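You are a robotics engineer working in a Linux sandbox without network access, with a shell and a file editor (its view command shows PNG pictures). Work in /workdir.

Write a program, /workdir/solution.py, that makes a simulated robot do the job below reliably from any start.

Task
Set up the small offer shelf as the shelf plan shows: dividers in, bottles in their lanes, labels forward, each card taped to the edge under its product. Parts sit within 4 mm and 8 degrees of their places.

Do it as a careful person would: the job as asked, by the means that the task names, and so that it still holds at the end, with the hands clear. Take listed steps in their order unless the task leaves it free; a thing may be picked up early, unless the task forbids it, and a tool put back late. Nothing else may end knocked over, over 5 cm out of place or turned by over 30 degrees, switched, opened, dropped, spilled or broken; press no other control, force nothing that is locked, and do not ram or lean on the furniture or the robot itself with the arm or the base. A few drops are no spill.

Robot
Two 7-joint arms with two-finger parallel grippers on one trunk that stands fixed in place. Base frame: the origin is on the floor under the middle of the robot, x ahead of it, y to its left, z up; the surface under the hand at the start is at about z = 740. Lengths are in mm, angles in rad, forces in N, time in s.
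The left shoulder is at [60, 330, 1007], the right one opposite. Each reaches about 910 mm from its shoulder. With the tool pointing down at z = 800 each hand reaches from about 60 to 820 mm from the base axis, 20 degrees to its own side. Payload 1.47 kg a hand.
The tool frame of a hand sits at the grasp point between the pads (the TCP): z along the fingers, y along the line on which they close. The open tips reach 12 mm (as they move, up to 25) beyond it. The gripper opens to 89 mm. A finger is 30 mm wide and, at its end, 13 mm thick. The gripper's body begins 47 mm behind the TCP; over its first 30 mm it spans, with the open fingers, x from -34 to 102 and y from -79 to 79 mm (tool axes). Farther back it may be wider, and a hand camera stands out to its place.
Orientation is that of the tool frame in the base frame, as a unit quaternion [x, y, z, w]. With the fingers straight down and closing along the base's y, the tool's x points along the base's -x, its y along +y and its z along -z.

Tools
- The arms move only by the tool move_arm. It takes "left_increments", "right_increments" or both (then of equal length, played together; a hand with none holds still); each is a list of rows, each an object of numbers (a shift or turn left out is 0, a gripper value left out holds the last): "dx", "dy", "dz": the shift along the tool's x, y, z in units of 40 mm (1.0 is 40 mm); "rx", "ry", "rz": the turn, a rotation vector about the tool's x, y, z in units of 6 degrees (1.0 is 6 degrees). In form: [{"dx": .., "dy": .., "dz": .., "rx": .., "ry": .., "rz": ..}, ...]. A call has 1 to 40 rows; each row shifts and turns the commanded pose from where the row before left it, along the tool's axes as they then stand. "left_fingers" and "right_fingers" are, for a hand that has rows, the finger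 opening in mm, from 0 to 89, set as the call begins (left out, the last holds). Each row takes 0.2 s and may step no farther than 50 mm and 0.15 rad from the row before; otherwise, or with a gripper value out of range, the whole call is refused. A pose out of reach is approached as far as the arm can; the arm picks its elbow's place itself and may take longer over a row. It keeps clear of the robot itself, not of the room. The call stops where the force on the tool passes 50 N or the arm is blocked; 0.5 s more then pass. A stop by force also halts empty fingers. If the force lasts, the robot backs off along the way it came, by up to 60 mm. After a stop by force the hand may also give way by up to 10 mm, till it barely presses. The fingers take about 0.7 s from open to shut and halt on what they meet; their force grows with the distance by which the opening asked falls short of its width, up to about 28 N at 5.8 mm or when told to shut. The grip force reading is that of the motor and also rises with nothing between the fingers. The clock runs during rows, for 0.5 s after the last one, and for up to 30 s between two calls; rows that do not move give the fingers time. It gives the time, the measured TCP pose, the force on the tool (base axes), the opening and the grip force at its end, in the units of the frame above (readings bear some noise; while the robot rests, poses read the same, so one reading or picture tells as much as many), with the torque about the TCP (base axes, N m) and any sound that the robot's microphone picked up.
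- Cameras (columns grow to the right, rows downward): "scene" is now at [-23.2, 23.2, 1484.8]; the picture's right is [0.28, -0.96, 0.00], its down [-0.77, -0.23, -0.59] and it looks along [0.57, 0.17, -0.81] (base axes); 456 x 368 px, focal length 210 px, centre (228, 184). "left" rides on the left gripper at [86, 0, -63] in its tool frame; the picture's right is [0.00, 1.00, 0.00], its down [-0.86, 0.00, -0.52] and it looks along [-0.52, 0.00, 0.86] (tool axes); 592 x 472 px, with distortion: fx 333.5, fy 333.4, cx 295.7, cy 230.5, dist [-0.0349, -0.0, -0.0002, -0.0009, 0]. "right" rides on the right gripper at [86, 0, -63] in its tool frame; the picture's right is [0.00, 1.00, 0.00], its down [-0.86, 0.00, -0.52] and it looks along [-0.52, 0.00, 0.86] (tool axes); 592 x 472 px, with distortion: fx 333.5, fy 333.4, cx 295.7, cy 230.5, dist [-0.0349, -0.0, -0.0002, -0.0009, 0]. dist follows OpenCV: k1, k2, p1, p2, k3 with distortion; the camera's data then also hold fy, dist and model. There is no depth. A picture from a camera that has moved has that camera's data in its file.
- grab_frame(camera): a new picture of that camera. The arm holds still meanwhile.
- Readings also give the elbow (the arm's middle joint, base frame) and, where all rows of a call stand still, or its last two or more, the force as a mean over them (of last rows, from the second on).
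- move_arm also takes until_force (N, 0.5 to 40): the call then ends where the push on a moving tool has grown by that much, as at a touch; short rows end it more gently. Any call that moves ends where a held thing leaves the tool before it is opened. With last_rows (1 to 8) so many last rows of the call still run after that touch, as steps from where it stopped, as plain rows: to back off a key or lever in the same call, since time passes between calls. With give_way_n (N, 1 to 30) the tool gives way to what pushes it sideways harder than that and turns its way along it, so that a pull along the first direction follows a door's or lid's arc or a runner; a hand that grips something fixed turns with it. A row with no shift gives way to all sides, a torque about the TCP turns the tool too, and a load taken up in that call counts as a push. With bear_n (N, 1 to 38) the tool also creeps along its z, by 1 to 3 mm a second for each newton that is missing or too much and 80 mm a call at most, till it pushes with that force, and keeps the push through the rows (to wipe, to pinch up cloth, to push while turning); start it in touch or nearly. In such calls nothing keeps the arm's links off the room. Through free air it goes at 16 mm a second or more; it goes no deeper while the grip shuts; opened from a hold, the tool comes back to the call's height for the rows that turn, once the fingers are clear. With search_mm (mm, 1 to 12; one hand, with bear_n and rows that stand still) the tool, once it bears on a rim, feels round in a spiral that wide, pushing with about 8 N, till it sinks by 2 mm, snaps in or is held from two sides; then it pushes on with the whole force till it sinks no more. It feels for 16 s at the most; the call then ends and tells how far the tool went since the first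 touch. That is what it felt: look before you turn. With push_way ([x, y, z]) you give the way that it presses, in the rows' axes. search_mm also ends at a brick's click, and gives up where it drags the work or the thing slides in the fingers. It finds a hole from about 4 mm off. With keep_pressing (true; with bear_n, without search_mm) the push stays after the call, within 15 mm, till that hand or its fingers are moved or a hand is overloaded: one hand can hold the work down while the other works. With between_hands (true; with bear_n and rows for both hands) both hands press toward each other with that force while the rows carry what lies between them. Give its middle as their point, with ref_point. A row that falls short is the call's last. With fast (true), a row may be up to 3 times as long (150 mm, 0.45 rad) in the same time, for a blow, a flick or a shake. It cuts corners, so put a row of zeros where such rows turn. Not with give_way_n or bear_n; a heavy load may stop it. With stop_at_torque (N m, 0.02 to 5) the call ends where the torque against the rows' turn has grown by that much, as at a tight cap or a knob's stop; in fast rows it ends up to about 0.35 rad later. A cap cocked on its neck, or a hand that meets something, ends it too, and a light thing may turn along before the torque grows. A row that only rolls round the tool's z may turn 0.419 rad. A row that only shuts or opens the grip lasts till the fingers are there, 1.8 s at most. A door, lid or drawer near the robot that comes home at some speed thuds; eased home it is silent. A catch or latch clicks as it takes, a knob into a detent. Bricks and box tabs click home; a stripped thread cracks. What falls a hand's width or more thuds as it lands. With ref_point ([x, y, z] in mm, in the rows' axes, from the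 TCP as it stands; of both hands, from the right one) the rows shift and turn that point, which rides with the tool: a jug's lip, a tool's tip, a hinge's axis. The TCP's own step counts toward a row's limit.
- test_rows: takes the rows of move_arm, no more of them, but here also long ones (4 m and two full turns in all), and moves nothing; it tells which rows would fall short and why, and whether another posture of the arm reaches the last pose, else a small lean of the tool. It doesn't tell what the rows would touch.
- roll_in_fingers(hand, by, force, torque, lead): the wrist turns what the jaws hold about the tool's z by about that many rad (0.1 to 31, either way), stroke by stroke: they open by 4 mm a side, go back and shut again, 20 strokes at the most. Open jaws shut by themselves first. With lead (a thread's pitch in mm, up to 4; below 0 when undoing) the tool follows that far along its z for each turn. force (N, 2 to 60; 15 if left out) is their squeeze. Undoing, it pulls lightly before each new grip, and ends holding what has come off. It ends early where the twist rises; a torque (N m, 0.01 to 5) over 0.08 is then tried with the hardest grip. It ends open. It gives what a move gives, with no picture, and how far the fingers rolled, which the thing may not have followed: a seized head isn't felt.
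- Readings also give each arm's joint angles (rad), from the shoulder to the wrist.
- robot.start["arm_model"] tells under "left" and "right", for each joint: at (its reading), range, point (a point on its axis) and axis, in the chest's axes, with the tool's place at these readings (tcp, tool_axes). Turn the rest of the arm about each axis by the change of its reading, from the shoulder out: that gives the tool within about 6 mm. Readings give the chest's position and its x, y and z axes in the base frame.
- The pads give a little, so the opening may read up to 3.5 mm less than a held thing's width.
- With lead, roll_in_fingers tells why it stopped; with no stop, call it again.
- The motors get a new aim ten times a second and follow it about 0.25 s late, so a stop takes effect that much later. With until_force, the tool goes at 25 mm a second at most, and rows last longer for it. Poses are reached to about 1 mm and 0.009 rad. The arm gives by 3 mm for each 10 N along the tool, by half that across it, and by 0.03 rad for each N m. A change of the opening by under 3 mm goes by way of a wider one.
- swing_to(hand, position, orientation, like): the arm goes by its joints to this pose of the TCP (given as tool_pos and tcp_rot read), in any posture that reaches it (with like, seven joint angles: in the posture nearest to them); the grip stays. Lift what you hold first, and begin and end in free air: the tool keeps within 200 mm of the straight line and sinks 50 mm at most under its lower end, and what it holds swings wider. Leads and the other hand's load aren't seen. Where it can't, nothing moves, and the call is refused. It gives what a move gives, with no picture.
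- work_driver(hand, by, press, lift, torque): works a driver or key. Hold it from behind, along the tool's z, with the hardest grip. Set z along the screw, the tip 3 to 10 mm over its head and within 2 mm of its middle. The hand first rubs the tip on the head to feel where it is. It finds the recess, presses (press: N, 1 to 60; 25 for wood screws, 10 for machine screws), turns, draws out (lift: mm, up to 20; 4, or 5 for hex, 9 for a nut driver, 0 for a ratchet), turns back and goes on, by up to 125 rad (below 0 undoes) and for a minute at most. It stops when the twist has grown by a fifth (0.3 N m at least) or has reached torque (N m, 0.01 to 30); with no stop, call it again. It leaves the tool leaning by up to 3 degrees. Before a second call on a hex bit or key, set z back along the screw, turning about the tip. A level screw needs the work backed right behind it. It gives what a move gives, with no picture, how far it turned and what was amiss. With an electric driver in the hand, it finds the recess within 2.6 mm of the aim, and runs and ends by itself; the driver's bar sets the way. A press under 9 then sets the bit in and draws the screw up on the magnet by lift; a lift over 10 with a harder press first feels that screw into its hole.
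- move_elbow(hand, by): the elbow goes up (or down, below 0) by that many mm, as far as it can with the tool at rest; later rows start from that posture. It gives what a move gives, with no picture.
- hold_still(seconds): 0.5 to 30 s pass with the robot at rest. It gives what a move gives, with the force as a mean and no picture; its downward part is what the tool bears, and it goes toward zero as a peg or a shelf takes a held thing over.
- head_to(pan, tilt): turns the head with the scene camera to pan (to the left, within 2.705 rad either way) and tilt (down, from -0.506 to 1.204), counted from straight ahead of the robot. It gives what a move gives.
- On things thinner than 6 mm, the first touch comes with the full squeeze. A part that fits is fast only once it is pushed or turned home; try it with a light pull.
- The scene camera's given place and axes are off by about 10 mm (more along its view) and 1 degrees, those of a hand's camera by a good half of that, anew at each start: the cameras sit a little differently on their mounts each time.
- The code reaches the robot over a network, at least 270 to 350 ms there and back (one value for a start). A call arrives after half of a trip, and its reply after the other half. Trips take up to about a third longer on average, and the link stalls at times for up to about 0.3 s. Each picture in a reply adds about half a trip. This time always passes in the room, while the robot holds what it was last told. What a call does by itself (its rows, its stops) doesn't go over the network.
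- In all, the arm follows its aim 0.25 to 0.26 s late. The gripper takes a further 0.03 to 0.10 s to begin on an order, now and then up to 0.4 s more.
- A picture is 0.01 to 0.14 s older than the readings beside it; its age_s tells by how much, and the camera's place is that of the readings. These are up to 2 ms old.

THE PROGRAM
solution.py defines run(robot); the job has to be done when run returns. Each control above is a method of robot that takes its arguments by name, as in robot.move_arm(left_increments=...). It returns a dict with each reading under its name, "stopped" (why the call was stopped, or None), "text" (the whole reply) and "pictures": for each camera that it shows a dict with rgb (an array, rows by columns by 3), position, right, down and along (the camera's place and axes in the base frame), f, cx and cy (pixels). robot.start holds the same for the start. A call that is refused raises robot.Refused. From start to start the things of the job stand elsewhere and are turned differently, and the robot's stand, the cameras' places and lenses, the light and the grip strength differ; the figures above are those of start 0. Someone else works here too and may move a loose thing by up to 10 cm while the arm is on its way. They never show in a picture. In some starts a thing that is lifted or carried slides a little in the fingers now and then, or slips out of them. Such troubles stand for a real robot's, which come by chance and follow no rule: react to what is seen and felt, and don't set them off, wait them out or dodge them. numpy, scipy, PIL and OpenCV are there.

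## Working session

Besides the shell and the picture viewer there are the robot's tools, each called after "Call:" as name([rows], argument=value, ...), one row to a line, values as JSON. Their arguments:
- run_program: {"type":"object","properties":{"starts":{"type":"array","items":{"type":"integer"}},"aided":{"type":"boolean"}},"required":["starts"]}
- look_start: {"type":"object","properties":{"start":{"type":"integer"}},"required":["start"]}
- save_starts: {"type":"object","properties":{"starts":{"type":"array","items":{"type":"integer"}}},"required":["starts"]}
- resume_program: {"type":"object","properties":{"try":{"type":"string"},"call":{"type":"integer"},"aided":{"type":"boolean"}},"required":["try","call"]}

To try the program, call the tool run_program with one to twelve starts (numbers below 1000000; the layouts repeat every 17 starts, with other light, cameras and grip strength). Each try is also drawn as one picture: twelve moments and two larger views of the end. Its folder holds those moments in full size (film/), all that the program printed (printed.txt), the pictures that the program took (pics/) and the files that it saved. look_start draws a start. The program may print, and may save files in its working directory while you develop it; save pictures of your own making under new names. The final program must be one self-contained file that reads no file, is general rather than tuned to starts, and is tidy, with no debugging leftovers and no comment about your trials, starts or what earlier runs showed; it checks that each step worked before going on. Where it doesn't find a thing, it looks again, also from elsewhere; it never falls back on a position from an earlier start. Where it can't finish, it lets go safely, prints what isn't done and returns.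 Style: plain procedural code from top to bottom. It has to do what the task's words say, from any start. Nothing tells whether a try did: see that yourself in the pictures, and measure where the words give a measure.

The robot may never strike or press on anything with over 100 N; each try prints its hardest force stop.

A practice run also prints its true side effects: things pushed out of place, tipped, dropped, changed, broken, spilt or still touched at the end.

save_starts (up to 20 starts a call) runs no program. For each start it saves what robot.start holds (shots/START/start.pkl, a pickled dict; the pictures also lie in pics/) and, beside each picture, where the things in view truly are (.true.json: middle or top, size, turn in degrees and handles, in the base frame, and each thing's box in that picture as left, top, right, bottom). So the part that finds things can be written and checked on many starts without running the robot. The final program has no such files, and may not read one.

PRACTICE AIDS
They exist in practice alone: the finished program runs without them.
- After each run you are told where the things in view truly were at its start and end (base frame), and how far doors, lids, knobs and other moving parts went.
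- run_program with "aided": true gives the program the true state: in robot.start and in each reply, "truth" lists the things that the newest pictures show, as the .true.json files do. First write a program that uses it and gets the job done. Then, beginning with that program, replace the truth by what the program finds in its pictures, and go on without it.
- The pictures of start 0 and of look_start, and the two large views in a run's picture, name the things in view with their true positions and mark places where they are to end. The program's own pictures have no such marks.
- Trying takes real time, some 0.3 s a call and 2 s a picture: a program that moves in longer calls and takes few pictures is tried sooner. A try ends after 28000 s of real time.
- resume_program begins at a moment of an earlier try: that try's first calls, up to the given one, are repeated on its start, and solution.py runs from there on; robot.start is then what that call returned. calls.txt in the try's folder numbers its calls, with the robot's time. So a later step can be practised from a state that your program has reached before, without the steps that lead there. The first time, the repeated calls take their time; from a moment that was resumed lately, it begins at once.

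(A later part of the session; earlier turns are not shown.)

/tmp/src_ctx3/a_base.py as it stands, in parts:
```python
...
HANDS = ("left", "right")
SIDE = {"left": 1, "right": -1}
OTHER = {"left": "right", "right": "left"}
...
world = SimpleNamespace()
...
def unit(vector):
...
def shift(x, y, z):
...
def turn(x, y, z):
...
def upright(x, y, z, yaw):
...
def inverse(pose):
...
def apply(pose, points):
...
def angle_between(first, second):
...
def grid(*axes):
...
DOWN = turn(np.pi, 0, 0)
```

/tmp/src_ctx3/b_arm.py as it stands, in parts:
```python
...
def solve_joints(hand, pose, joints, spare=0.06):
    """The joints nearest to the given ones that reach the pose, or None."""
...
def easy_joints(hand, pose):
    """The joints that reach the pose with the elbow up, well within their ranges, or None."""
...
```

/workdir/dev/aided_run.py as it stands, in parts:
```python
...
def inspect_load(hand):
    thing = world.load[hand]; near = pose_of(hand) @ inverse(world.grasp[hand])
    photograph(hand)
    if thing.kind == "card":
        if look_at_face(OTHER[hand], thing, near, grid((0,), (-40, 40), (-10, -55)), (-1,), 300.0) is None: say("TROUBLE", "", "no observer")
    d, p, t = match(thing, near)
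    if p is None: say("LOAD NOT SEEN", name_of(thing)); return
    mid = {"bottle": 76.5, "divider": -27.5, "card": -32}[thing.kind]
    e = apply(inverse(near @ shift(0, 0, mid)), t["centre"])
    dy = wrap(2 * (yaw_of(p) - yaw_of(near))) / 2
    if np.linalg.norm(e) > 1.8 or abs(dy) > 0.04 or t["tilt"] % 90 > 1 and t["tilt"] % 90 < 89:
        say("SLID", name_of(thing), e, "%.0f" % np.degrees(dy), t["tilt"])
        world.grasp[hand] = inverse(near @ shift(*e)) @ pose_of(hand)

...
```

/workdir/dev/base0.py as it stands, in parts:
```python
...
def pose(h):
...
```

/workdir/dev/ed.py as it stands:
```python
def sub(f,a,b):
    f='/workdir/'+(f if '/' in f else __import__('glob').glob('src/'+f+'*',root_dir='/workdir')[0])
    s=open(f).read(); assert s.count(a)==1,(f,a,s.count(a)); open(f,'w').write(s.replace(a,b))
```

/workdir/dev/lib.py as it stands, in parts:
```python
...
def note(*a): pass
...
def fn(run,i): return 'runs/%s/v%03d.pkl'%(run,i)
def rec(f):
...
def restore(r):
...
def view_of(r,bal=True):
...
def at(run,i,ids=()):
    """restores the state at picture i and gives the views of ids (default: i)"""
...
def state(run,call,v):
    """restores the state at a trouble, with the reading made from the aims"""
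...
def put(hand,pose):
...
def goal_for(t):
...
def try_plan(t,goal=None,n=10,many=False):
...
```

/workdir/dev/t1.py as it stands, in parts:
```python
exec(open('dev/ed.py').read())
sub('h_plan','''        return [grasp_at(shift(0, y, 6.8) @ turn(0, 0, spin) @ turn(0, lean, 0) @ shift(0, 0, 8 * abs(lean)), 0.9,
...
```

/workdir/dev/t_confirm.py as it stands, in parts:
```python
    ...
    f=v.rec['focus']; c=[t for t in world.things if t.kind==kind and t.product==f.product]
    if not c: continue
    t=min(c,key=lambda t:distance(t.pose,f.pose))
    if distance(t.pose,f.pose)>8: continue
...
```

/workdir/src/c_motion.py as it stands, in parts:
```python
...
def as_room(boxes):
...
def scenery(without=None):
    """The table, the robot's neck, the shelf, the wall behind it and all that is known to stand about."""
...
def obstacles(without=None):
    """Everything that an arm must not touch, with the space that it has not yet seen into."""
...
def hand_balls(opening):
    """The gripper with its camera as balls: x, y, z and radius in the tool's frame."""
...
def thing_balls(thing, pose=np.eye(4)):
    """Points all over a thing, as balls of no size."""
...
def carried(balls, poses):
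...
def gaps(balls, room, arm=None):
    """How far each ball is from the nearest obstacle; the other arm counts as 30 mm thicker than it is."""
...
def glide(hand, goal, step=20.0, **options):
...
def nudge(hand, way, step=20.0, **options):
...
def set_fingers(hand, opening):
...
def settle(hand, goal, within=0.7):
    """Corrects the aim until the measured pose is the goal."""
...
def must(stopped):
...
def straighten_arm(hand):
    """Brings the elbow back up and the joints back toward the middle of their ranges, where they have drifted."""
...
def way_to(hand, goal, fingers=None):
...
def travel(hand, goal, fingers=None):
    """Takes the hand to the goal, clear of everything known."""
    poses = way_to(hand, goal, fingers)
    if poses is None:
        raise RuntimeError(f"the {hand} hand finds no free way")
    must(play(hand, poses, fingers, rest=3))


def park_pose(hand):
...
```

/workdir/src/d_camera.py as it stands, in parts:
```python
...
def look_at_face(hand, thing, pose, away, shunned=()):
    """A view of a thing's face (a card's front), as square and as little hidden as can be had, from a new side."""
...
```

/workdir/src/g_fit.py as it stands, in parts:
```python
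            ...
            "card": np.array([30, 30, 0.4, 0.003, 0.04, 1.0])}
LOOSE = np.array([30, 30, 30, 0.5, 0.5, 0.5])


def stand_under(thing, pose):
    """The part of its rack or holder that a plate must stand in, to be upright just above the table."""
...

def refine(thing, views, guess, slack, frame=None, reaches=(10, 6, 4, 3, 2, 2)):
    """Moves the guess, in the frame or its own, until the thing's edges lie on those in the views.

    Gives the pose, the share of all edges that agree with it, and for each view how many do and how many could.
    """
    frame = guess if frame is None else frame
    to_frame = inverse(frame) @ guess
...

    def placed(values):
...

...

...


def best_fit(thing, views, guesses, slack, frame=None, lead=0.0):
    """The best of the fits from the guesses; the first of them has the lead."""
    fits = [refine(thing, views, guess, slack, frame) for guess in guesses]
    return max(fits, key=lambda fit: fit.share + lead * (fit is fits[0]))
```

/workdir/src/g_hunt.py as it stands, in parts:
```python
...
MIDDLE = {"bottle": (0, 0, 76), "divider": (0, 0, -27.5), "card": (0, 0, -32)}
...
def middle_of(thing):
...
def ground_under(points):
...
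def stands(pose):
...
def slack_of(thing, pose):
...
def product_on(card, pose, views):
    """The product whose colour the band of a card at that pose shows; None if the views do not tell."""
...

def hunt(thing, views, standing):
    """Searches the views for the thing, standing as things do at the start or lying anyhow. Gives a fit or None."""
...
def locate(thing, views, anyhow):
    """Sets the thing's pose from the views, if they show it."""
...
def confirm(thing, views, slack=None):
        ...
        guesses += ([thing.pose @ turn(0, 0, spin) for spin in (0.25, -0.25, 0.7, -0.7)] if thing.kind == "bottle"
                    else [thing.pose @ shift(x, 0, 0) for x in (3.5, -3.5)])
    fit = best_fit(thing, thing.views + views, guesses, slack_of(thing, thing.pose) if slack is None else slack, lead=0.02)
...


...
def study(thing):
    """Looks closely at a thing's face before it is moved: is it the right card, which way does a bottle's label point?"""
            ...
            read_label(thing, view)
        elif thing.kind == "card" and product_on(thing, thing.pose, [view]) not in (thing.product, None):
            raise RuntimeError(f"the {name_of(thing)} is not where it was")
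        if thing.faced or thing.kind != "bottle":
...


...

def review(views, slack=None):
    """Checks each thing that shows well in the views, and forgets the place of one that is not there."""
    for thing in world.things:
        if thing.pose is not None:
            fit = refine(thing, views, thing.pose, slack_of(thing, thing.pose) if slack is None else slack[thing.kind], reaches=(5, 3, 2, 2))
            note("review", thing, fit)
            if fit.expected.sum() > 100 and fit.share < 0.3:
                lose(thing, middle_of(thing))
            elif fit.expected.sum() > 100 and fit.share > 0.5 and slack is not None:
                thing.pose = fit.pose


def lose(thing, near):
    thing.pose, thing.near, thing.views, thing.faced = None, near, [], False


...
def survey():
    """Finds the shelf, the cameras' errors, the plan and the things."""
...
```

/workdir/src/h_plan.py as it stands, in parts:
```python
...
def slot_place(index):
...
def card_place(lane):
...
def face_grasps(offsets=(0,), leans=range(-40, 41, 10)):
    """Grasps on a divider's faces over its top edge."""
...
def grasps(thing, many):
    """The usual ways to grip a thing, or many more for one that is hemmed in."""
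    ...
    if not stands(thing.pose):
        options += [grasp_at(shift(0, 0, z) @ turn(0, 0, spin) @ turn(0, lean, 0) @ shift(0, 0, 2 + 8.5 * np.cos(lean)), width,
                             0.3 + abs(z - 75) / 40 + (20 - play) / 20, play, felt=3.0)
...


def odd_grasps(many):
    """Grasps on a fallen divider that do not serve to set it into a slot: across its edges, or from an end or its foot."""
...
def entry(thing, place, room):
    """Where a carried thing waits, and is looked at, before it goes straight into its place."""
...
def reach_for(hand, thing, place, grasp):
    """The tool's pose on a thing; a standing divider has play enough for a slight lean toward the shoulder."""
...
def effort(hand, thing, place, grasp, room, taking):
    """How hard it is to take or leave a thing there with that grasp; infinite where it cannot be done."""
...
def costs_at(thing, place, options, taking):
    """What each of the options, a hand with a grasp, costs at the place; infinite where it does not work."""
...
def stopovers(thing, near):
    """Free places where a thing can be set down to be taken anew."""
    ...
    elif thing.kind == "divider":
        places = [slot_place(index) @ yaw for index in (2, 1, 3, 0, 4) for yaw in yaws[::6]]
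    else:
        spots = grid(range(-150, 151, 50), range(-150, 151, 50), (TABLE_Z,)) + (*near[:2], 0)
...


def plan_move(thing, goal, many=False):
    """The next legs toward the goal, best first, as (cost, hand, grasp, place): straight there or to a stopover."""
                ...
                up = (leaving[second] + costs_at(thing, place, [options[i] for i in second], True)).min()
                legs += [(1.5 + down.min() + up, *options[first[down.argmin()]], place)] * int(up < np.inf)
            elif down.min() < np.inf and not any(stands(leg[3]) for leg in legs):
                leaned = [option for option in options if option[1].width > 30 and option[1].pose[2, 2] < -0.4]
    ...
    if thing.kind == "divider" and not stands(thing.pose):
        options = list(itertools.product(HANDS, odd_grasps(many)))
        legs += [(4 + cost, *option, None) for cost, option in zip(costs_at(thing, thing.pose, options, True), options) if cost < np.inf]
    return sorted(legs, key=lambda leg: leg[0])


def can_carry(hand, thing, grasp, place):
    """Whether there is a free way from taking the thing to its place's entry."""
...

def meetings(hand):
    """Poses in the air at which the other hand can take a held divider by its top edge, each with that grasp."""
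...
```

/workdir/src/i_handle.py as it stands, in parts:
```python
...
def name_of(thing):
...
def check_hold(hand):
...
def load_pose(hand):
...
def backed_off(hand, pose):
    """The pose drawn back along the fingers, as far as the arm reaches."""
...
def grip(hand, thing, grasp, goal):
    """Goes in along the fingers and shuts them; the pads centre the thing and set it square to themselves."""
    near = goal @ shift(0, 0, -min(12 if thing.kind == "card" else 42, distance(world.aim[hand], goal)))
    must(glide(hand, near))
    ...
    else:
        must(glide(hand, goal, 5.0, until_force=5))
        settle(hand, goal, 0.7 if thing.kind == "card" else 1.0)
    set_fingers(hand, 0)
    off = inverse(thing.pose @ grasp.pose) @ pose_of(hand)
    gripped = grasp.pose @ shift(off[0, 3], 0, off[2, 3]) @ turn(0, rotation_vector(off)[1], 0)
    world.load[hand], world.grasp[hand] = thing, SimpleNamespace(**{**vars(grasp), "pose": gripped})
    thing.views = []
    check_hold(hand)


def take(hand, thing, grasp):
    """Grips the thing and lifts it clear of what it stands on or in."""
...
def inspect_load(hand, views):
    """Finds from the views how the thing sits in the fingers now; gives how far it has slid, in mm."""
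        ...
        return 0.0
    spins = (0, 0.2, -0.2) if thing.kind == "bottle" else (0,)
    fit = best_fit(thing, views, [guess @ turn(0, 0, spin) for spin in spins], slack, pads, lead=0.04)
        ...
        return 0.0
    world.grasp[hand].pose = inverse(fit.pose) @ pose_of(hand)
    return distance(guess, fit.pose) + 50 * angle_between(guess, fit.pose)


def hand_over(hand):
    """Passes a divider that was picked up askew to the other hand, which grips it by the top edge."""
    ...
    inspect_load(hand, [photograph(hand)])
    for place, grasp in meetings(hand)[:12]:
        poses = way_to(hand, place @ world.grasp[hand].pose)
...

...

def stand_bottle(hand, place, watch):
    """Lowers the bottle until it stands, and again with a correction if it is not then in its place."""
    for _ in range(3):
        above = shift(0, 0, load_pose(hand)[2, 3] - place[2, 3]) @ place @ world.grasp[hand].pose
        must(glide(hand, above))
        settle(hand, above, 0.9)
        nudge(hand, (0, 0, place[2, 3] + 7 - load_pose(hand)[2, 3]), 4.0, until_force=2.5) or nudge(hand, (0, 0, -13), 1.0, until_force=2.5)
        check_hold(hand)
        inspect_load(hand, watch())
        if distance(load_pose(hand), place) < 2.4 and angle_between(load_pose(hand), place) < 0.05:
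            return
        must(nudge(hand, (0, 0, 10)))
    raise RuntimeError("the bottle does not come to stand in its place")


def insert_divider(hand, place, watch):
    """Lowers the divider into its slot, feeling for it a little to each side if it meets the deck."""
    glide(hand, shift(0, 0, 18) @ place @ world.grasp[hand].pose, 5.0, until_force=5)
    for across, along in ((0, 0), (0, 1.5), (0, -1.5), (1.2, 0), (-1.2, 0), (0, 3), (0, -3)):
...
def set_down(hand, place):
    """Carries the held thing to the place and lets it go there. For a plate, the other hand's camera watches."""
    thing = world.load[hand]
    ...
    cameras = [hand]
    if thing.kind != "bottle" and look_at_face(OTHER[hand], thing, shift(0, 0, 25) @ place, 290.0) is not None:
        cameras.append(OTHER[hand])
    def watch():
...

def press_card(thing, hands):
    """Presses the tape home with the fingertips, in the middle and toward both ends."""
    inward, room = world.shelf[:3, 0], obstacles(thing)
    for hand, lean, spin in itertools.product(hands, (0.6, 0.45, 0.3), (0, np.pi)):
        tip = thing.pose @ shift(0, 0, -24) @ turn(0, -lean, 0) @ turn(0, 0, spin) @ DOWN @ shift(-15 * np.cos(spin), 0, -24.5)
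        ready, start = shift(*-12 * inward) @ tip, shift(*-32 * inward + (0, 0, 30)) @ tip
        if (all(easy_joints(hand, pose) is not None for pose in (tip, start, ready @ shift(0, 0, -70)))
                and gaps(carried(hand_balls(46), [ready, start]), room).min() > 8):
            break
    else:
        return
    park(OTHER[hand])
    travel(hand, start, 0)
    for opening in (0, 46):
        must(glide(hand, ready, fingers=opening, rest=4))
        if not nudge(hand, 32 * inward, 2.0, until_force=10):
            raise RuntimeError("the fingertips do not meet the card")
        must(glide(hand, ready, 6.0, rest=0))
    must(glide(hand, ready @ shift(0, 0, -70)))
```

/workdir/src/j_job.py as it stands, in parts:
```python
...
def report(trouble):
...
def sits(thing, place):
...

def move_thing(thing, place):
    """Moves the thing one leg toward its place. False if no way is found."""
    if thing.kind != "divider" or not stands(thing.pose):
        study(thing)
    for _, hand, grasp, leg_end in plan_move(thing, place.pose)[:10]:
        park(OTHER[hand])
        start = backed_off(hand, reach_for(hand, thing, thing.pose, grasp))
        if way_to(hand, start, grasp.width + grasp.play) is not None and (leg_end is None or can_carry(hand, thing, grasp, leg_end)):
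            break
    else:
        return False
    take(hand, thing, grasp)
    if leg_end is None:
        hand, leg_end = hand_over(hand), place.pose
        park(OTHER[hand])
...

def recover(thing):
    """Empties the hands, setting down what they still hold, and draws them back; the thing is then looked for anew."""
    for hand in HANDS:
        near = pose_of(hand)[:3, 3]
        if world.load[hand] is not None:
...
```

```bash
cd /workdir && export OMP_NUM_THREADS=1 OPENBLAS_NUM_THREADS=1 && python3 - <<'EOF'
exec(open('dev/ed.py').read())
sub('h_plan','2 + 8.5 * np.cos(lean)','2 + 8.5 * abs(np.cos(lean))')
EOF
cat > dev/t2.py <<'EOF'
exec(open('dev/lib.py').read())
t=state('021_start3',345,97); room=obstacles(t)
print(apply(inverse(world.shelf),np.pad(world.table[:,0],((0,0),(0,1))))[:,:2])
options = list(itertools.product(HANDS, grasps(t, True)))
taking=costs_at(t,t.pose,options,True); leaving=costs_at(t,goal_for(t).pose,options,False)
print(np.isfinite(taking).sum(),np.isfinite(leaving).sum())
S=stopovers(t,middle_of(t)); print(len(S),sum(stands(s) for s in S))
import collections
print(collections.Counter(tuple(apply(inverse(world.shelf),apply(s,(0,0,76)))[:2].round().tolist()) for s in S))
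EOF
python3 dev/t2.py
```

```text
[[ 364.9  281.1]
 [ 131.1  383.2]
 [ -91.3  380.9]
 [-161.   155.4]
 [-159.    42.9]
 [-152.5 -180.7]
 [   2.9 -363.7]
 [ 101.1 -379.4]
 [ 199.4 -395.2]]
8 118
262 60
Counter({(230.0, 273.0): 32, (230.0, 223.0): 26, (280.0, 223.0): 26, (280.0, 273.0): 24, (330.0, 273.0): 24, (230.0, 323.0): 24, (180.0, 324.0): 22, (330.0, 223.0): 16, (130.0, 324.0): 16, (80.0, 324.0): 16, (230.0, 173.0): 14, (45.0, 162.0): 12, (180.0, 274.0): 8, (280.0, 173.0): 2})
```

```bash
cd /workdir && export OMP_NUM_THREADS=1 OPENBLAS_NUM_THREADS=1 && cat >> dev/t2.py <<'EOF'
first=[i for i in np.argsort(taking)[:40] if taking[i]<np.inf]
for i in first: print(options[i][0],options[i][1].pose[:3,3],options[i][1].pose[:3,2],options[i][1].width,taking[i])
n=0
leaned = [option for option in options if option[1].width > 30 and option[1].pose[2, 2] < -0.4]
for place in S[60:120]:
    down=costs_at(t,place,[options[i] for i in first],False)
    if down.min()<np.inf: print(down.min(),costs_at(t,place,leaned,True).min(),apply(inverse(world.shelf),apply(place,(0,0,76))),place[:3,2])
try_plan(t,many=True)
EOF
python3 dev/t2.py | tail -32
```

```text
[[ 364.9  281.1]
 [ 131.1  383.2]
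 [ -91.3  380.9]
 [-161.   155.4]
 [-159.    42.9]
 [-152.5 -180.7]
 [   2.9 -363.7]
 [ 101.1 -379.4]
 [ 199.4 -395.2]]
8 118
262 60
Counter({(230.0, 273.0): 32, (230.0, 223.0): 26, (280.0, 223.0): 26, (280.0, 273.0): 24, (330.0, 273.0): 24, (230.0, 323.0): 24, (180.0, 324.0): 22, (330.0, 223.0): 16, (130.0, 324.0): 16, (80.0, 324.0): 16, (230.0, 173.0): 14, (45.0, 162.0): 12, (180.0, 274.0): 8, (280.0, 173.0): 2})
left [16.8  0.  48.9] [-0.9 -0.   0.3] 54 1.3633500631959108
left [16.8  0.  48.9] [-0.9 -0.   0.3] 54 1.7721513327271605
left [16.8 -0.  48.9] [-0.9  0.   0.3] 54 1.8156095544278523
left [16.8  0.  23.9] [-0.9 -0.   0.3] 54 1.9435769117491393
left [16.8 -0.  48.9] [-0.9  0.   0.3] 54 2.2244108239591025
left [16.8  0.  23.9] [-0.9 -0.   0.3] 54 2.3523781812803892
left [16.8 -0.  23.9] [-0.9  0.   0.3] 54 2.4058115448194823
left [16.8 -0.  23.9] [-0.9  0.   0.3] 54 2.8146128143507325
0.9236886370120603 inf [229.5 173.4 -85.4] [-0.5 -0.9  0. ]
0.9201284914437192 inf [229.7 223.4 -85.4] [-0.5 -0.9  0. ]
0.9442091877947736 inf [229.7 223.4 -85.4] [-0. -1.  0.]
1.4265508547540162 inf [279.7 223.2 -85.4] [-0.5 -0.9  0. ]
1.2503064534042343 inf [229.9 273.4 -85.4] [-0.9  0.5  0. ]
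0.916089514008293 inf [229.9 273.4 -85.4] [-0.5 -0.9  0. ]
0.9401970642445383 inf [229.9 273.4 -85.4] [-0. -1.  0.]
0.9596258194186653 inf [229.9 273.4 -85.4] [ 0.5 -0.9  0. ]
1.9890262171124706 inf [229.9 273.4 -85.4] [ 0.9 -0.5  0. ]
0.9757601714915725 inf [179.9 273.5 -85.4] [ 0.5 -0.9  0. ]
floor wash bottle [229.5 173.4 -86.6] tilt 91 legs 6 4.7s
   8.99 left 54 [16.8  0.  48.9] [-0.9 -0.   0.3] (array([267.8, 257.4, -85.4]), 90) True True 0.3s
```

```bash
cd /workdir && export OMP_NUM_THREADS=1 OPENBLAS_NUM_THREADS=1 && cat > dev/t1.py <<'EOF'
exec(open('dev/ed.py').read())
sub('h_plan','''        places = [slot_place(index) @ yaw for index in (2, 1, 3, 0, 4) for yaw in yaws[::6]]
''','''        spots = [slot_place(index) for index in (2, 1, 3, 0, 4)] + [slot_place(index) @ shift(0, 0, 12) for index in (1.5, 2.5, 0.5, 3.5)]
        places = [spot @ yaw for spot in spots for yaw in yaws[::6]]
''')
sub('h_plan','''                legs += [(1.5 + down.min() + up, *options[first[down.argmin()]], place)] * int(up < np.inf)
''','''                wobbly = thing.kind == "divider" and place[2, 3] > goal[2, 3] + 5
                legs += [(1.5 + 4 * wobbly + down.min() + up, *options[first[down.argmin()]], place)] * int(up < np.inf)
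''')
sub('h_plan','''        options = list(itertools.product(HANDS, odd_grasps(many)))
        legs += [(4 + cost, *option, None) for cost, option in zip(costs_at(thing, thing.pose, options, True), options) if cost < np.inf]
''','''        inserting = {options[i][0] for i in second}
        options = list(itertools.product(HANDS, odd_grasps(many)))
        costs = costs_at(thing, thing.pose, options, True) + [4 + 3 * (OTHER[hand] not in inserting) for hand, _ in options]
        legs += [(cost, *option, None) for cost, option in zip(costs, options) if cost < np.inf]
''')
a=open('src/h_plan.py').read(); i=a.index('def meetings(hand):')
a=a[:i]+'''def meetings(hand, goal):
    """Poses in the air at which the other hand can take a held divider by its top edge, each with that grasp."""
    thing, held, other, room = world.load[hand], world.grasp[hand], OTHER[hand], obstacles()
    ends = [(goal, 0), (goal @ turn(0, 0, np.pi), 0)] + [(place, 3) for place in stopovers(thing, goal[:3, 3])[:4]]
    holding, ranked = carried(hand_balls(held.width + 12), [held.pose])[0], []
    for grasp in face_grasps((0, -16, 16, -30, 30, -39, 39), (0, -20, 20, -35, 35)):
        taking = carried(hand_balls(grasp.width + grasp.play), [grasp.pose, grasp.pose @ shift(0, 0, -30)]).reshape(-1, 4)
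        apart = (np.linalg.norm(taking[:, None, :3] - holding[:, :3], axis=2) - taking[:, None, 3] - holding[:, 3]).min()
        if apart > 5 and held.pose[:3, 2] @ grasp.pose[:3, 2] > -0.4:
            onward = min(effort(other, thing, end, grasp, room, False) + extra for end, extra in ends)
            ranked += [(grasp.cost + onward + max(14 - apart, 0) / 15, grasp)] * int(onward < np.inf)
    for _, grasp in sorted(ranked, key=lambda each: each[0]):
        down, found = unit(held.pose[:3, 2] + grasp.pose[:3, 2]), []
        level = turn(*Rotation.align_vectors([(0, 0, -1)], [down])[0].as_rotvec()) @ shift(0, 0, 27.5)
        for spot, yaw in itertools.product(grid((340, 420), (-120, 0, 120), (960, 1060)), np.radians(range(0, 360, 20))):
            place = upright(*spot, yaw) @ level
            tools = place @ held.pose, place @ grasp.pose
            if SIDE[hand] * (tools[1] - tools[0])[1, 2] > 0.7 * np.linalg.norm((tools[1] - tools[0])[:3, 2]):
                joints = [easy_joints(*pair) for pair in zip((hand, other), tools)]
                if all(each is not None for each in joints) and gaps(carried(hand_balls(40), tools), room).min() > 40:
                    found.append((sum(abs(q[4]) / 3 + max(abs(q[6]) - 2, 0) for q in joints) + spot[2] / 500, place))
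        for _, place in sorted(found, key=lambda each: each[0])[:3]:
            yield place, grasp
'''
open('src/h_plan.py','w').write(a)
sub('i_handle','def hand_over(hand):','def hand_over(hand, goal):')
sub('i_handle','in meetings(hand)[:12]:','in itertools.islice(meetings(hand, goal), 12):')
sub('j_job','hand_over(hand), place.pose','hand_over(hand, place.pose), place.pose')
sub('j_job','''def move_thing(thing, place):
    """Moves the thing one leg toward its place. False if no way is found."""
    if thing.kind != "divider" or not stands(thing.pose):
        study(thing)
    for _, hand, grasp, leg_end in plan_move(thing, place.pose)[:10]:
        park(OTHER[hand])
        start = backed_off(hand, reach_for(hand, thing, thing.pose, grasp))
        if way_to(hand, start, grasp.width + grasp.play) is not None and (leg_end is None or can_carry(hand, thing, grasp, leg_end)):
            break
    else:
        return False
    take(hand, thing, grasp)
''','''def choose_leg(thing, goal):
    """The best hand, grasp and end of the next leg for which there is a free way; None if there is none."""
    for many in (False, True):
        for _, hand, grasp, end in plan_move(thing, goal, many)[:8]:
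            park(OTHER[hand])
            start = backed_off(hand, reach_for(hand, thing, thing.pose, grasp))
            if way_to(hand, start, grasp.width + grasp.play) is not None and (end is None or can_carry(hand, thing, grasp, end)):
                return hand, grasp, end
    return None


def move_thing(thing, place):
    """Moves the thing one leg toward its place. False if no way is found."""
    if thing.kind != "divider" or not stands(thing.pose):
        study(thing)
    leg = choose_leg(thing, place.pose)
    if leg is None:
        return False
    hand, grasp, leg_end = leg
    take(hand, thing, grasp)
''')
EOF
python3 dev/t1.py; cat > dev/t_fall.py <<'EOF'
exec(open('dev/lib.py').read())
import copy
kind=sys.argv[1]; seeds=[int(x) for x in sys.argv[2:]] if len(sys.argv)>4 else range(int(sys.argv[2]),int(sys.argv[3]))
runs=[r[5:] for r in sorted(glob.glob('runs/02[01]_*'))+sorted(glob.glob('runs/019_*')) if os.path.exists(r+'/survey.pkl')]
def park(h): put(h,park_pose(h)); world.opening[h]=40
def setup(seed):
    rng=np.random.default_rng(seed); run=runs[seed%len(runs)]
    at(run,16); restore(pickle.load(open('runs/%s/survey.pkl'%run,'rb'))); world.snags=[]
    for h in HANDS: park(h)
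    world.things=[t for t in world.things if t.pose is not None]
    k=rng.integers(0,5) if kind=='divider' else rng.integers(5,13)
    used=[]
    order=world.places[:5]+[world.places[5+i] for i in (3,7,2,6,1,5,0,4)]
    for p in order[:k+1]:
        c=[t for t in world.things if (t.kind,t.product)==(p.kind,p.product) and not any(t is u for u in used)]
        t=c[rng.integers(len(c))]; used.append(t); home=t.pose; t.pose=p.pose.copy()
    room=as_room(scenery(t)[1:]); balls=thing_balls(t); balls=np.vstack([balls,(balls[::2]+balls[1::2])/2, thing_balls(t)*(0,1,1,1)])
    for _ in range(999):
        u=rng.random()**2.5; xy=home[:2,3]*(1-u)+p.pose[:2,3]*u+rng.normal(size=2)*45
        g=float(ground_under(np.array([*xy,0]))); 
        pose=upright(*xy,g+(2.5 if kind=='divider' else 18.3),rng.random()*6.3)@turn(0,np.pi/2*rng.choice((-1,1)),0)@shift(*-np.array(MIDDLE[kind]))
        if gaps(carried(balls,[shift(0,0,1)@pose]),room).min()>0.5: break
    t.pose=pose
    return run,t,p
def play_out(t,p):
    log=[]
    for n in range(5):
        leg=choose_leg(t,p.pose)
        if leg is None: return False,log
        hand,g,end=leg
        if end is None:
            world.load[hand],world.grasp[hand]=t,g; put(hand,shift(0,0,45)@t.pose@g.pose); world.reading[hand+'_width']=world.opening[hand]=g.width; o=OTHER[hand]
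            for place,g2 in itertools.islice(meetings(hand,p.pose),12):
                if way_to(hand,place@g.pose) is not None: break
            else: world.load[hand]=None; return False,log+['no meeting']
            put(hand,place@g.pose)
            if way_to(o,backed_off(o,place@g2.pose),29) is None: world.load[hand]=None; return False,log+['no way to meeting']
            put(o,place@g2.pose); world.load[hand]=None; world.load[o],world.grasp[o]=t,g2; world.reading[o+'_width']=world.opening[o]=5
            world.opening[hand]=g.width+12; put(hand,backed_off(hand,world.aim[hand]))
            if way_to(hand,park_pose(hand)) is None: world.load[o]=None; return False,log+['no way to park']
            park(hand)
            end=next((e for e in [p.pose,p.pose@turn(0,0,np.pi)]+stopovers(t,p.pose[:3,3]) if effort(o,t,e,g2,obstacles(),False)<np.inf),None)
            ok=end is not None and way_to(o,entry(t,end,obstacles())@g2.pose) is not None
            world.load[o]=None; park(o)
            if not ok: return False,log+['no way after meeting']
            log.append('%s>%s %s %s'%(hand[0],o[0],g.pose[:3,3].round(),g2.pose[:3,3].round()))
        else: log.append('%s w%d %s'%(hand[0],g.width,'stand' if stands(end) else 'lie'))
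        t.pose=end.copy()
        if sits(t,p): return True,log
    return False,log
if __name__=='__main__':
  for seed in seeds:
    run,t,p=setup(seed); pos=apply(inverse(world.shelf),middle_of(t)); ax=(inverse(world.shelf)@t.pose)[:2,2]; t0=time.time()
    ok,log=play_out(t,p); print(seed,run[4:],'OK  ' if ok else 'FAIL',pos.round(),ax,log,'%.0fs'%(time.time()-t0),flush=True)
EOF
(timeout 560 python3 dev/t_fall.py bottle 0 40 > /tmp/fb.txt 2>&1 &); timeout 560 python3 dev/t_fall.py divider 0 40 > /tmp/fd.txt 2>&1; sleep 5; cat /tmp/fd.txt /tmp/fb.txt
```

```text
0 start17 OK   [  23. -236.    2.] [ 0.9 -0.5] ['r>l [-20.  38. -28.] [  0. -16. -10.]'] 1s
1 start18 OK   [ -33. -348. -101.] [ 0.9 -0.5] ['r>l [ 20.  38. -28.] [  0. -16. -10.]'] 2s
2 start10 FAIL [  36. -218.    2.] [-0.4 -0.9] ['no meeting'] 0s
3 start11 OK   [ 316. -309. -101.] [-1.   0.1] ['r>l [-20.  38. -28.] [  0. -16. -10.]'] 1s
4 start12 OK   [ 122. -141.    2.] [0.8 0.6] ['r>l [ 20.  38. -28.] [  0. -16. -10.]'] 1s
5 start13 FAIL [  35. -313. -102.] [-0.6 -0.8] [] 1s
6 start2 OK   [43. -1.  2.] [-1.  -0.3] ['r>l [ 20.  38. -28.] [-0. -4. -7.]'] 1s
7 start3 OK   [ -24. -463. -101.] [-0.5 -0.8] ['r>l [-20.  38. -28.] [  0. -16. -10.]'] 1s
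8 start4 OK   [ -66. -237. -102.] [ 0.9 -0.4] ['r>l [ 20.  38. -28.] [-0. -4. -7.]'] 1s
9 start5 OK   [  54. -221.    2.] [ 0.9 -0.5] ['r>l [-20. -38. -28.] [  0.  16. -10.]'] 1s
10 start6 FAIL [ 139. -197.    2.] [-0.5  0.9] [] 1s
11 start7 OK   [134. -48.   2.] [-0.4  0.9] ['r>l [ 20. -38. -28.] [  0.  16. -10.]'] 1s
12 start8 OK   [  67. -150.    2.] [0.9 0.4] ['r>l [-20.  38. -28.] [-0. -7. -5.]'] 1s
13 start9 FAIL [  16. -269. -102.] [-0.2 -1. ] [] 0s
14 start0 FAIL [-181. -419. -102.] [0.6 0.8] ['no meeting'] 0s
15 start17 OK   [  95. -196.    2.] [ 0.4 -0.9] ['r>l [-20. -38. -28.] [  0.  16. -10.]'] 1s
16 start18 FAIL [ 270. -297. -101.] [-1.  -0.1] [] 1s
17 start10 OK   [103. -33.   2.] [0.5 0.8] ['r>l [ 20. -38. -28.] [-0.  7. -5.]'] 1s
18 start11 FAIL [ 222. -296. -101.] [0.6 0.8] [] 1s
19 start12 OK   [ 115. -105.    2.] [ 0.5 -0.9] ['r>l [-20. -38. -28.] [  0.  16. -10.]'] 1s
20 start13 OK   [  32. -181.    2.] [0.6 0.8] ['r>l [ 20.  38. -28.] [  0. -16. -10.]'] 1s
21 start2 FAIL [ 191. -162. -102.] [ 1.  -0.1] [] 1s
22 start3 FAIL [ 221. -278. -101.] [-0.3  1. ] [] 1s
23 start4 OK   [ 69. -79.   2.] [-1.  -0.3] ['r>l [-20. -38. -28.] [  0.  16. -10.]'] 1s
24 start5 OK   [ 62. -81.   2.] [-0.4  0.9] ['r>l [ 20. -38. -28.] [  0.  16. -10.]'] 1s
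25 start6 OK   [115. -80.   2.] [0.6 0.8] ['r>l [-20.  38. -28.] [  0. -16. -10.]'] 1s
26 start7 OK   [  22. -200.    2.] [-1.   0.3] ['r>l [ 20.  38. -28.] [ -0. -37.  -5.]'] 1s
27 start8 OK   [  71. -174.    2.] [-0.8  0.6] ['r>l [ 20. -38. -28.] [  0.  16. -10.]'] 1s
28 start9 OK   [ 105. -162.    2.] [-0.5  0.9] ['r>l [-20.  38. -28.] [  0. -16. -10.]'] 1s
29 start0 OK   [  46. -217.    2.] [-1.   0.1] ['r>l [-20. -38. -28.] [  0.  16. -10.]'] 1s
30 start17 OK   [59. 30.  2.] [1.  0.1] ['r>l [ 20.  38. -28.] [  0. -16. -10.]'] 1s
31 start18 OK   [  32. -210.    2.] [-1.  -0.2] ['r>l [ 20. -38. -28.] [  0.  16. -10.]'] 1s
32 start10 FAIL [  61. -225.    2.] [-1.  -0.2] ['no meeting'] 0s
33 start11 OK   [  91. -230.    2.] [ 0.9 -0.4] ['r>l [ 20.  38. -28.] [  0. -16. -10.]'] 1s
34 start12 FAIL [ 186.   77. -101.] [ 1.  -0.1] [] 0s
35 start13 OK   [   6. -190.    2.] [ 0.5 -0.9] ['r>l [ 20.  38. -28.] [  0. -16. -10.]'] 1s
36 start2 OK   [59. 41.  2.] [1.  0.1] ['r>l [ 20. -38. -28.] [-0.  4. -7.]'] 1s
37 start3 FAIL [97. 71.  2.] [0.7 0.7] ['no way to park'] 10s
38 start4 OK   [  62. -148.    2.] [-1.  -0.2] ['r>l [ 20.  38. -28.] [  0. -16. -10.]'] 1s
39 start5 FAIL [ 121. -280. -102.] [-0.4  0.9] [] 0s
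0 start17 FAIL [342. 313. -86.] [-0.7 -0.7] [] 2s
1 start18 OK   [242. 234. -86.] [-0.8  0.5] ['l w54 lie', 'l w54 stand'] 4s
Traceback (most recent call last):
  File "/workdir/dev/t_fall.py", line 53, in <module>
    run,t,p=setup(seed); pos=apply(inverse(world.shelf),middle_of(t)); ax=(inverse(world.shelf)@t.pose)[:2,2]; t0=time.time()
            ~~~~~^^^^^^
  File "/workdir/dev/t_fall.py", line 16, in setup
    t=c[rng.integers(len(c))]; used.append(t); home=t.pose; t.pose=p.pose.copy()
        ~~~~~~~~~~~~^^^^^^^^
  File "numpy/random/_generator.pyx", line 677, in numpy.random._generator.Generator.integers
  File "numpy/random/_bounded_integers.pyx", line 1334, in numpy.random._bounded_integers._rand_int64
ValueError: high <= 0
```

```bash
cd /workdir && export OMP_NUM_THREADS=1 OPENBLAS_NUM_THREADS=1 && cat > dev/t1.py <<'EOF'
exec(open('dev/ed.py').read())
def cut(f,a,b,new):
    f='src/'+f+'.py'; s=open(f).read(); i=s.index(a); j=s.index(b,i) if b else len(s); open(f,'w').write(s[:i]+new+s[j:])
sub('h_plan','stopovers(thing, goal[:3, 3])[:4]]','stopovers(thing, goal[:3, 3])]')
sub('c_motion','''    poses = way_to(hand, goal, fingers)
    if poses is None:
        raise''','''    poses = way_to(hand, goal, fingers)
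    if poses is None:
        straighten_arm(hand)
        poses = way_to(hand, goal, fingers)
    if poses is None:
        raise''')
sub('i_handle','''        must(glide(hand, goal, 5.0, until_force=5))
        settle(hand, goal, 0.7 if thing.kind == "card" else 1.0)
    set_fingers(hand, 0)
''','''        must(glide(hand, goal, 5.0, until_force=5))
        settle(hand, goal, 0.7 if thing.kind == "card" else 1.0)
    set_fingers(hand, 0)
''')
sub('i_handle','''    near = goal @ shift(0, 0, -min(12''','''    world.snags.append(goal)
    near = goal @ shift(0, 0, -min(12''')
sub('i_handle','''    thing.views = []
    check_hold(hand)
''','''    thing.views = []
    check_hold(hand)
    world.snags.pop()
''')
cut('i_handle','    spins = (0, 0.2, -0.2) if','    world.grasp[hand].pose = inverse(fit.pose)','''    fast = refine(thing, views, guess, slack / 20, pads)
    spins = (0, 0.2, -0.2) if thing.kind == "bottle" else (0,)
    fit = best_fit(thing, views, [guess @ turn(0, 0, spin) for spin in spins], slack, pads, lead=0.04)
    if fit.share < 0.7:
        slid = [shift(0, 0, -down) @ pads @ turn(0, swing, 0) @ inverse(pads) @ guess
                for down in (0, 8, 16, 25) for swing in (0, 0.15, -0.15, 0.35, -0.35, 0.6, -0.6)]
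        fit = best_fit(thing, views, slid, slack, pads, lead=0.08)
    note("load", thing, fit, guess)
    if fit.share < 0.45 or fit.expected.sum() < 50 or (len(views) < 2 and fit.share < fast.share + 0.05):
        return 0.0
''')
cut('i_handle','def stand_bottle(','def insert_divider','''def stand_bottle(hand, place, watch):
    """Lowers the bottle until it stands, and again with a correction if it is not then in its place."""
    for tolerance in (2.2, 2.6, 6.0):
        above = shift(0, 0, min(load_pose(hand)[2, 3] - place[2, 3], 24)) @ place @ world.grasp[hand].pose
        must(glide(hand, above))
        settle(hand, above, 0.9)
        if not nudge(hand, (0, 0, place[2, 3] + 6 - load_pose(hand)[2, 3]), 4.0, until_force=2.5):
            nudge(hand, (0, 0, -12), 1.0, until_force=2.5)
        check_hold(hand)
        inspect_load(hand, watch())
        miss = load_pose(hand)[:3, 3] - place[:3, 3]
        if np.linalg.norm(miss * (1, 1, 0.5)) < tolerance and angle_between(load_pose(hand), place) < 0.025 * tolerance:
            return
        must(nudge(hand, (0, 0, 10)))
    raise RuntimeError("the bottle does not come to stand in its place")


''')
sub('i_handle','''    """Carries the held thing to the place and lets it go there. For a plate, the other hand's camera watches."""''',
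'''    """Carries the held thing to the place and lets it go there, while the other hand's camera watches."""''')
sub('i_handle','if thing.kind != "bottle" and look_at_face(OTHER','if look_at_face(OTHER')
cut('i_handle','def press_card(',None,'''def press_card(thing, hands):
    """Presses the tape home with the shut fingertips, in the middle and toward both ends."""
    inward, room = world.shelf[:3, 0], obstacles(thing)
    for hand, lean, side in itertools.product(hands, (0.55, 0.42), (-1, 1)):
        tip = turn(0, -lean, 0) @ turn(0, 0, side * np.pi / 2) @ DOWN @ shift(0, -12 * side, -24.5)
        readies = [thing.pose @ shift(-12, y, -23) @ tip for y in (0, 29, -29)]
        start = readies[0] @ shift(0, 0, -60)
        if (all(easy_joints(hand, pose) is not None for pose in (start, *readies))
                and gaps(carried(hand_balls(0), [start, *readies]), room).min() > 4 and way_to(hand, start) is not None):
            break
    else:
        report(f"the tape of the {name_of(thing)} cannot be pressed home")
        return
    park(OTHER[hand])
    travel(hand, start, 0)
    for ready in readies:
        must(glide(hand, ready, 12.0))
        if not nudge(hand, 32 * inward, 2.0, until_force=10):
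            raise RuntimeError("the fingertips do not meet the card")
        must(glide(hand, ready, 6.0, rest=0))
    must(glide(hand, ready @ shift(0, 0, -70)))
''')
sub('g_hunt','for x in (3.5, -3.5)])','for x in (3.5, -3.5, 7, -7)])')
cut('g_hunt','def review(','def lose(','''def review(views, slack=None):
    """Checks each thing that shows well in the views, and forgets the place of one that is not there."""
    for thing in [thing for thing in world.things if thing.pose is not None]:
        leans = (0, 0.15, -0.15) if thing.kind == "divider" and stands(thing.pose) else (0,)
        guesses = [thing.pose @ shift(0, 0, -55) @ turn(0, lean, 0) @ shift(0, 0, 55) for lean in leans]
        fit = best_fit(thing, views, guesses, slack_of(thing, thing.pose) if slack is None else slack[thing.kind], lead=0.08, reaches=(5, 3, 2, 2))
        note("review", thing, fit)
        if fit.expected.sum() > 100 and (fit.share < 0.3 or is_other_card(thing, views)):
            lose(thing, middle_of(thing))
        elif fit.expected.sum() > 100 and fit.share > 0.5 and slack is not None:
            thing.pose = fit.pose


''')
sub('g_hunt','''        elif thing.kind == "card" and product_on(thing, thing.pose, [view]) not in (thing.product, None):
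''','''        elif is_other_card(thing, [view]):
''')
sub('g_hunt','''def hunt(thing, views, standing):''','''def is_other_card(thing, views):
    return thing.kind == "card" and product_on(thing, thing.pose, views) not in (thing.product, None)


def hunt(thing, views, standing):''')
sub('g_fit','''def best_fit(thing, views, guesses, slack, frame=None, lead=0.0):''','''def best_fit(thing, views, guesses, slack, frame=None, lead=0.0, reaches=REACHES):''')
sub('g_fit','refine(thing, views, guess, slack, frame) for','refine(thing, views, guess, slack, frame, reaches) for')
sub('g_fit','frame=None, reaches=(10, 6, 4, 3, 2, 2)):','frame=None, reaches=REACHES):')
sub('g_fit','''LOOSE = np.array([30, 30, 30, 0.5, 0.5, 0.5])
''','''LOOSE = np.array([30, 30, 30, 0.5, 0.5, 0.5])
# How many pixels from the outline an edge is looked for, round by round.
REACHES = (10, 6, 4, 3, 2, 2)
''')
sub('j_job','''            recover(thing)
            if place is not None:
''','''            recover(thing)
            if place is not None:
                thing.failures += 0.1
''')
sub('dev/t_fall.py',"        t=c[rng","        if not c: continue\n        t=c[rng")
EOF
python3 dev/t1.py; cat > dev/t2.py <<'EOF'
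exec(open('dev/lib.py').read())
at('021_start8',128); restore(pickle.load(open('runs/021_start8/s484.pkl','rb')))
world.reading=dict(world.reading)
q=solve_joints('left',world.aim['left'],np.array([-1.3, -1.3, 1.8, 1.3, 0.8, 1.0, 0.8]))
for h in HANDS: put(h,world.aim[h])
world.reading['left_joint angles']=q
t=time.time(); print(way_to('left',park_pose('left')) is not None,time.time()-t)
# press poses in all layouts
runs=[r[5:] for r in sorted(glob.glob('runs/02[01]_*'))+sorted(glob.glob('runs/019_*')) if os.path.exists(r+'/survey.pkl')]
for run in runs:
    at(run,16); restore(pickle.load(open('runs/%s/survey.pkl'%run,'rb'))); world.snags=[]
    for h in HANDS: put(h,park_pose(h)); world.opening[h]=0; world.reading[h+'_width']=0
    used=[]
    for p in world.places[:13]:
        t=next(t for t in world.things if (t.kind,t.product)==(p.kind,p.product) and not any(t is u for u in used)); used.append(t); t.pose=p.pose
    o=run
    cards=[t for t in world.things if t.kind=='card']
    for t in cards: t.pose=None
    vs=at.__call__ and [view_of(rec(fn(run,k))) for k in (14,15,16)]
    for t in cards: locate(t,vs,False)
    for t in sorted(cards,key=lambda t:-apply(inverse(world.shelf),t.pose[:3,3])[0]):
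        goal=card_place(world.lanes.index(t.product)); legs=plan_move(t,goal) or plan_move(t,goal,True)
        o+=' | %s'%(legs and '%.1f %s y%d'%(legs[0][0],legs[0][1][0],legs[0][2].pose[1,3])); t.pose=goal; room=obstacles(t)
        hands=(legs[0][1],OTHER[legs[0][1]]) if legs else HANDS
        for hand, lean, side in itertools.product(hands, (0.55, 0.42), (-1, 1)):
            tip = turn(0, -lean, 0) @ turn(0, 0, side * np.pi / 2) @ DOWN @ shift(0, -12 * side, -24.5)
            readies = [t.pose @ shift(-12, y, -23) @ tip for y in (0, 29, -29)]
            start = readies[0] @ shift(0, 0, -60)
            if (all(easy_joints(hand, pose) is not None for pose in (start, *readies)) and gaps(carried(hand_balls(0), [start, *readies]), room).min() > 4):
                o+=' press %s %.2f %d'%(hand[0],lean,side); break
        else: o+=' NOPRESS'
    print(o)
EOF
python3 dev/t2.py
```

```text
True 2.376737117767334
020_start17 | 0.7 r y0 press r 0.55 1 | 0.3 l y0 press l 0.55 -1 | 0.3 l y0 press r 0.55 1 | 0.3 l y0 press r 0.55 1
020_start18 | 0.3 l y0 press l 0.55 -1 | 0.3 l y0 press l 0.55 -1 | 0.3 l y0 press r 0.55 1 | 0.3 l y0 press l 0.55 -1Traceback (most recent call last):
  File "/workdir/dev/t2.py", line 21, in <module>
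    for t in sorted(cards,key=lambda t:-apply(inverse(world.shelf),t.pose[:3,3])[0]):
             ~~~~~~^^^^^^^^^^^^^^^^^^^^^^^^^^^^^^^^^^^^^^^^^^^^^^^^^^^^^^^^^^^^^^^^^
  File "/workdir/dev/t2.py", line 21, in <lambda>
    for t in sorted(cards,key=lambda t:-apply(inverse(world.shelf),t.pose[:3,3])[0]):
                                                                   ~~~~~~^^^^^^
TypeError: 'NoneType' object is not subscriptable
```

```bash
cd /workdir && export OMP_NUM_THREADS=1 OPENBLAS_NUM_THREADS=1 && sed -i 's/(0.55, 0.42), (-1, 1)/(0.42, 0.3, 0.2, 0.55), (-1, 1)/' src/i_handle.py dev/t2.py && python3 - <<'EOF'
s=open('/workdir/dev/t2.py').read()
a=s.index("    used=[]"); b=s.index("    o=run"); c=s.index("    for t in sorted(cards")
s=s[:a]+s[b:c]+s[a:b]+"    cards=[t for t in cards if t.pose is not None]\n"+s[c:]
open('/workdir/dev/t2.py','w').write(s)
EOF
(timeout 560 python3 dev/t_fall.py bottle 0 40 > /tmp/fb.txt 2>&1 &) ; python3 dev/t2.py; cat /tmp/fb.txt
```

```text
True 2.5675764083862305
020_start17 | 0.7 r y0 press r 0.42 1 | 0.3 l y0 press l 0.42 -1 | 0.3 l y0 press l 0.20 -1 | 0.3 l y0 press l 0.30 -1
020_start18 | 0.3 l y0 press l 0.42 -1 | 0.3 l y0 press l 0.42 -1 | 0.3 l y0 press l 0.30 -1 | 0.3 l y0 press l 0.42 -1
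021_start10 | 0.3 l y0 press l 0.42 -1 | 0.3 r y0 press r 0.20 -1 | 0.3 l y0 press l 0.42 -1 | 1.2 l y0 press l 0.42 -1
021_start11 | 0.3 l y0 press l 0.30 -1 | 0.3 l y0 press l 0.42 -1 | 0.3 l y0 press l 0.20 -1 | 0.3 l y0 press l 0.42 -1
021_start12 | 0.3 l y0 press l 0.42 -1 | 0.3 l y0 press l 0.42 -1 | 0.3 l y0 press l 0.30 -1 | 0.3 r y0 press r 0.42 1
021_start13 | 0.3 r y0 press r 0.42 1 | 0.3 l y0 press l 0.20 -1 | 0.3 l y0 press l 0.42 -1 | 0.3 r y0 press r 0.42 1
021_start2 | 0.3 r y0 press r 0.30 -1 | 0.3 r y0 press r 0.42 1 | 0.3 r y0 press r 0.20 -1 | 0.3 r y0 press r 0.30 -1
021_start3 | 0.3 r y0 press r 0.42 1 | 0.3 l y0 press l 0.20 -1 | 0.3 l y0 press l 0.42 -1 | 0.3 r y0 press r 0.42 1
021_start4 | 0.3 l y0 press l 0.42 -1 | 0.3 r y0 press r 0.30 -1 | 0.3 l y0 press l 0.30 -1 | 0.3 r y0 press r 0.42 -1
021_start5 | 0.3 l y0 press l 0.42 -1 | 0.3 r y0 press r 0.20 -1 | 0.3 r y0 press r 0.42 1 | 0.3 l y0 press l 0.42 -1
021_start6 | 0.3 r y0 press r 0.42 1 | 0.3 r y0 press r 0.42 1 | 0.3 r y0 press r 0.30 -1 | 0.3 l y0 press l 0.42 -1
021_start7 | 0.3 l y0 press l 0.42 -1 | 0.3 r y0 press r 0.30 -1 | 0.3 r y0 press r 0.42 1 | 0.3 r y0 press r 0.30 -1
021_start8 | 3.6 l y-24 press l 0.42 -1 | 0.5 r y0 press r 0.20 -1 | 0.3 l y0 press l 0.42 -1 | 0.3 r y0 press r 0.30 -1
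021_start9 | 0.3 r y0 press r 0.42 1 | 0.3 r y0 press r 0.30 -1 | 0.3 l y0 press l 0.30 -1 | 0.3 r y0 press r 0.42 1
019_start0 | 0.7 r y0 press r 0.42 1 | 0.3 l y0 press l 0.42 -1 | 0.3 l y0 press l 0.20 -1 | 0.3 l y0 press l 0.30 -1
0 start17 FAIL [342. 313. -86.] [-0.7 -0.7] [] 2s
1 start18 OK   [242. 234. -86.] [-0.8  0.5] ['l w54 lie', 'l w54 stand'] 4s
2 start10 OK   [138. 331. -86.] [0.9 0.3] ['l w54 stand', 'r w27 stand'] 8s
3 start11 FAIL [225. -73. -86.] [ 0. -1.] [] 2s
4 start12 OK   [ 84. 301. -85.] [-0.9  0.4] ['l w54 lie', 'r w54 stand'] 10s
5 start13 FAIL [-43. 161. -86.] [ 0.1 -1. ] [] 2s
6 start2 OK   [ 62. 104.  18.] [ 0.6 -0.8] ['r w54 lie', 'r w54 stand', 'r w27 stand'] 8s
7 start3 OK   [344. 279. -85.] [-0.  1.] ['l w54 stand', 'l w27 stand'] 5s
8 start4 FAIL [238. 181. -86.] [-0.4 -0.9] [] 1s
9 start5 OK   [243. 312. -86.] [0.7 0.7] ['l w54 stand'] 1s
10 start6 OK   [358. 368. -86.] [-0.9  0.4] ['l w54 stand', 'l w27 stand'] 3s
11 start7 OK   [  14. -165.   18.] [-1.  -0.1] ['l w27 stand', 'r w27 stand'] 6s
12 start8 OK   [157. 476. -86.] [-1.   0.2] ['l w54 lie', 'l w54 stand'] 2s
13 start9 OK   [168. 370. -86.] [1.  0.2] ['l w54 stand', 'l w27 stand'] 3s
14 start0 OK   [56. 69. 18.] [-0.1  1. ] ['l w54 stand', 'l w27 stand'] 4s
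15 start17 OK   [206. 347. -86.] [-1.   0.3] ['l w54 stand', 'l w27 stand'] 3s
16 start18 OK   [  4. -16.  18.] [-0.3 -1. ] ['l w27 stand'] 32s
17 start10 OK   [142. 327. -86.] [ 1.  -0.2] ['l w54 stand', 'r w27 stand'] 4s
18 start11 FAIL [233.  49. -86.] [-0.7 -0.7] [] 1s
19 start12 FAIL [302. 245. -85.] [-0.9  0.4] [] 2s
20 start13 FAIL [265.   3. -86.] [-1.   0.2] [] 1s
21 start2 FAIL [141.  -4.  18.] [-0.5 -0.9] [] 17s
22 start3 FAIL [265. -36. -85.] [0.1 1. ] [] 2s
23 start4 FAIL [368. 334. -86.] [ 0.8 -0.6] [] 1s
24 start5 OK   [-162.  303.  -86.] [-0.9  0.4] ['r w54 stand', 'r w27 stand'] 6s
25 start6 FAIL [223. 109. -86.] [ 0.2 -1. ] [] 2s
26 start7 OK   [ 73. 344. -85.] [ 1.  -0.2] ['l w54 stand', 'l w27 stand'] 3s
27 start8 FAIL [209. 291. -86.] [1.  0.1] [] 1s
28 start9 OK   [199. 366. -86.] [-1.   0.3] ['l w54 lie', 'l w54 stand', 'l w27 stand'] 5s
29 start0 OK   [319. 324. -86.] [-1.  -0.1] ['l w54 stand', 'l w27 stand'] 2s
30 start17 OK   [ 63. 350. -86.] [-0.5  0.9] ['l w54 stand', 'r w27 stand'] 3s
31 start18 OK   [38. 39. 18.] [-0.6  0.8] ['l w54 stand', 'l w27 stand'] 4s
32 start10 OK   [-121.  380.  -86.] [-0.5 -0.9] ['l w54 stand'] 1s
33 start11 FAIL [242.  10. -86.] [0.2 1. ] [] 1s
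34 start12 FAIL [119.  68.  18.] [1. 0.] [] 2s
35 start13 OK   [19. 62. 18.] [-0.8 -0.7] ['l w27 stand'] 15s
36 start2 OK   [  1. 107.  18.] [-0.7  0.7] ['r w27 stand', 'r w27 stand'] 8s
37 start3 OK   [ 21. 180.  18.] [-1.   0.1] ['r w27 stand', 'l w27 stand'] 5s
38 start4 FAIL [237.  94. -86.] [1.  0.2] [] 1s
39 start5 OK   [-72.  12. -86.] [-0.1  1. ] ['r w54 stand', 'r w27 stand'] 5s
```

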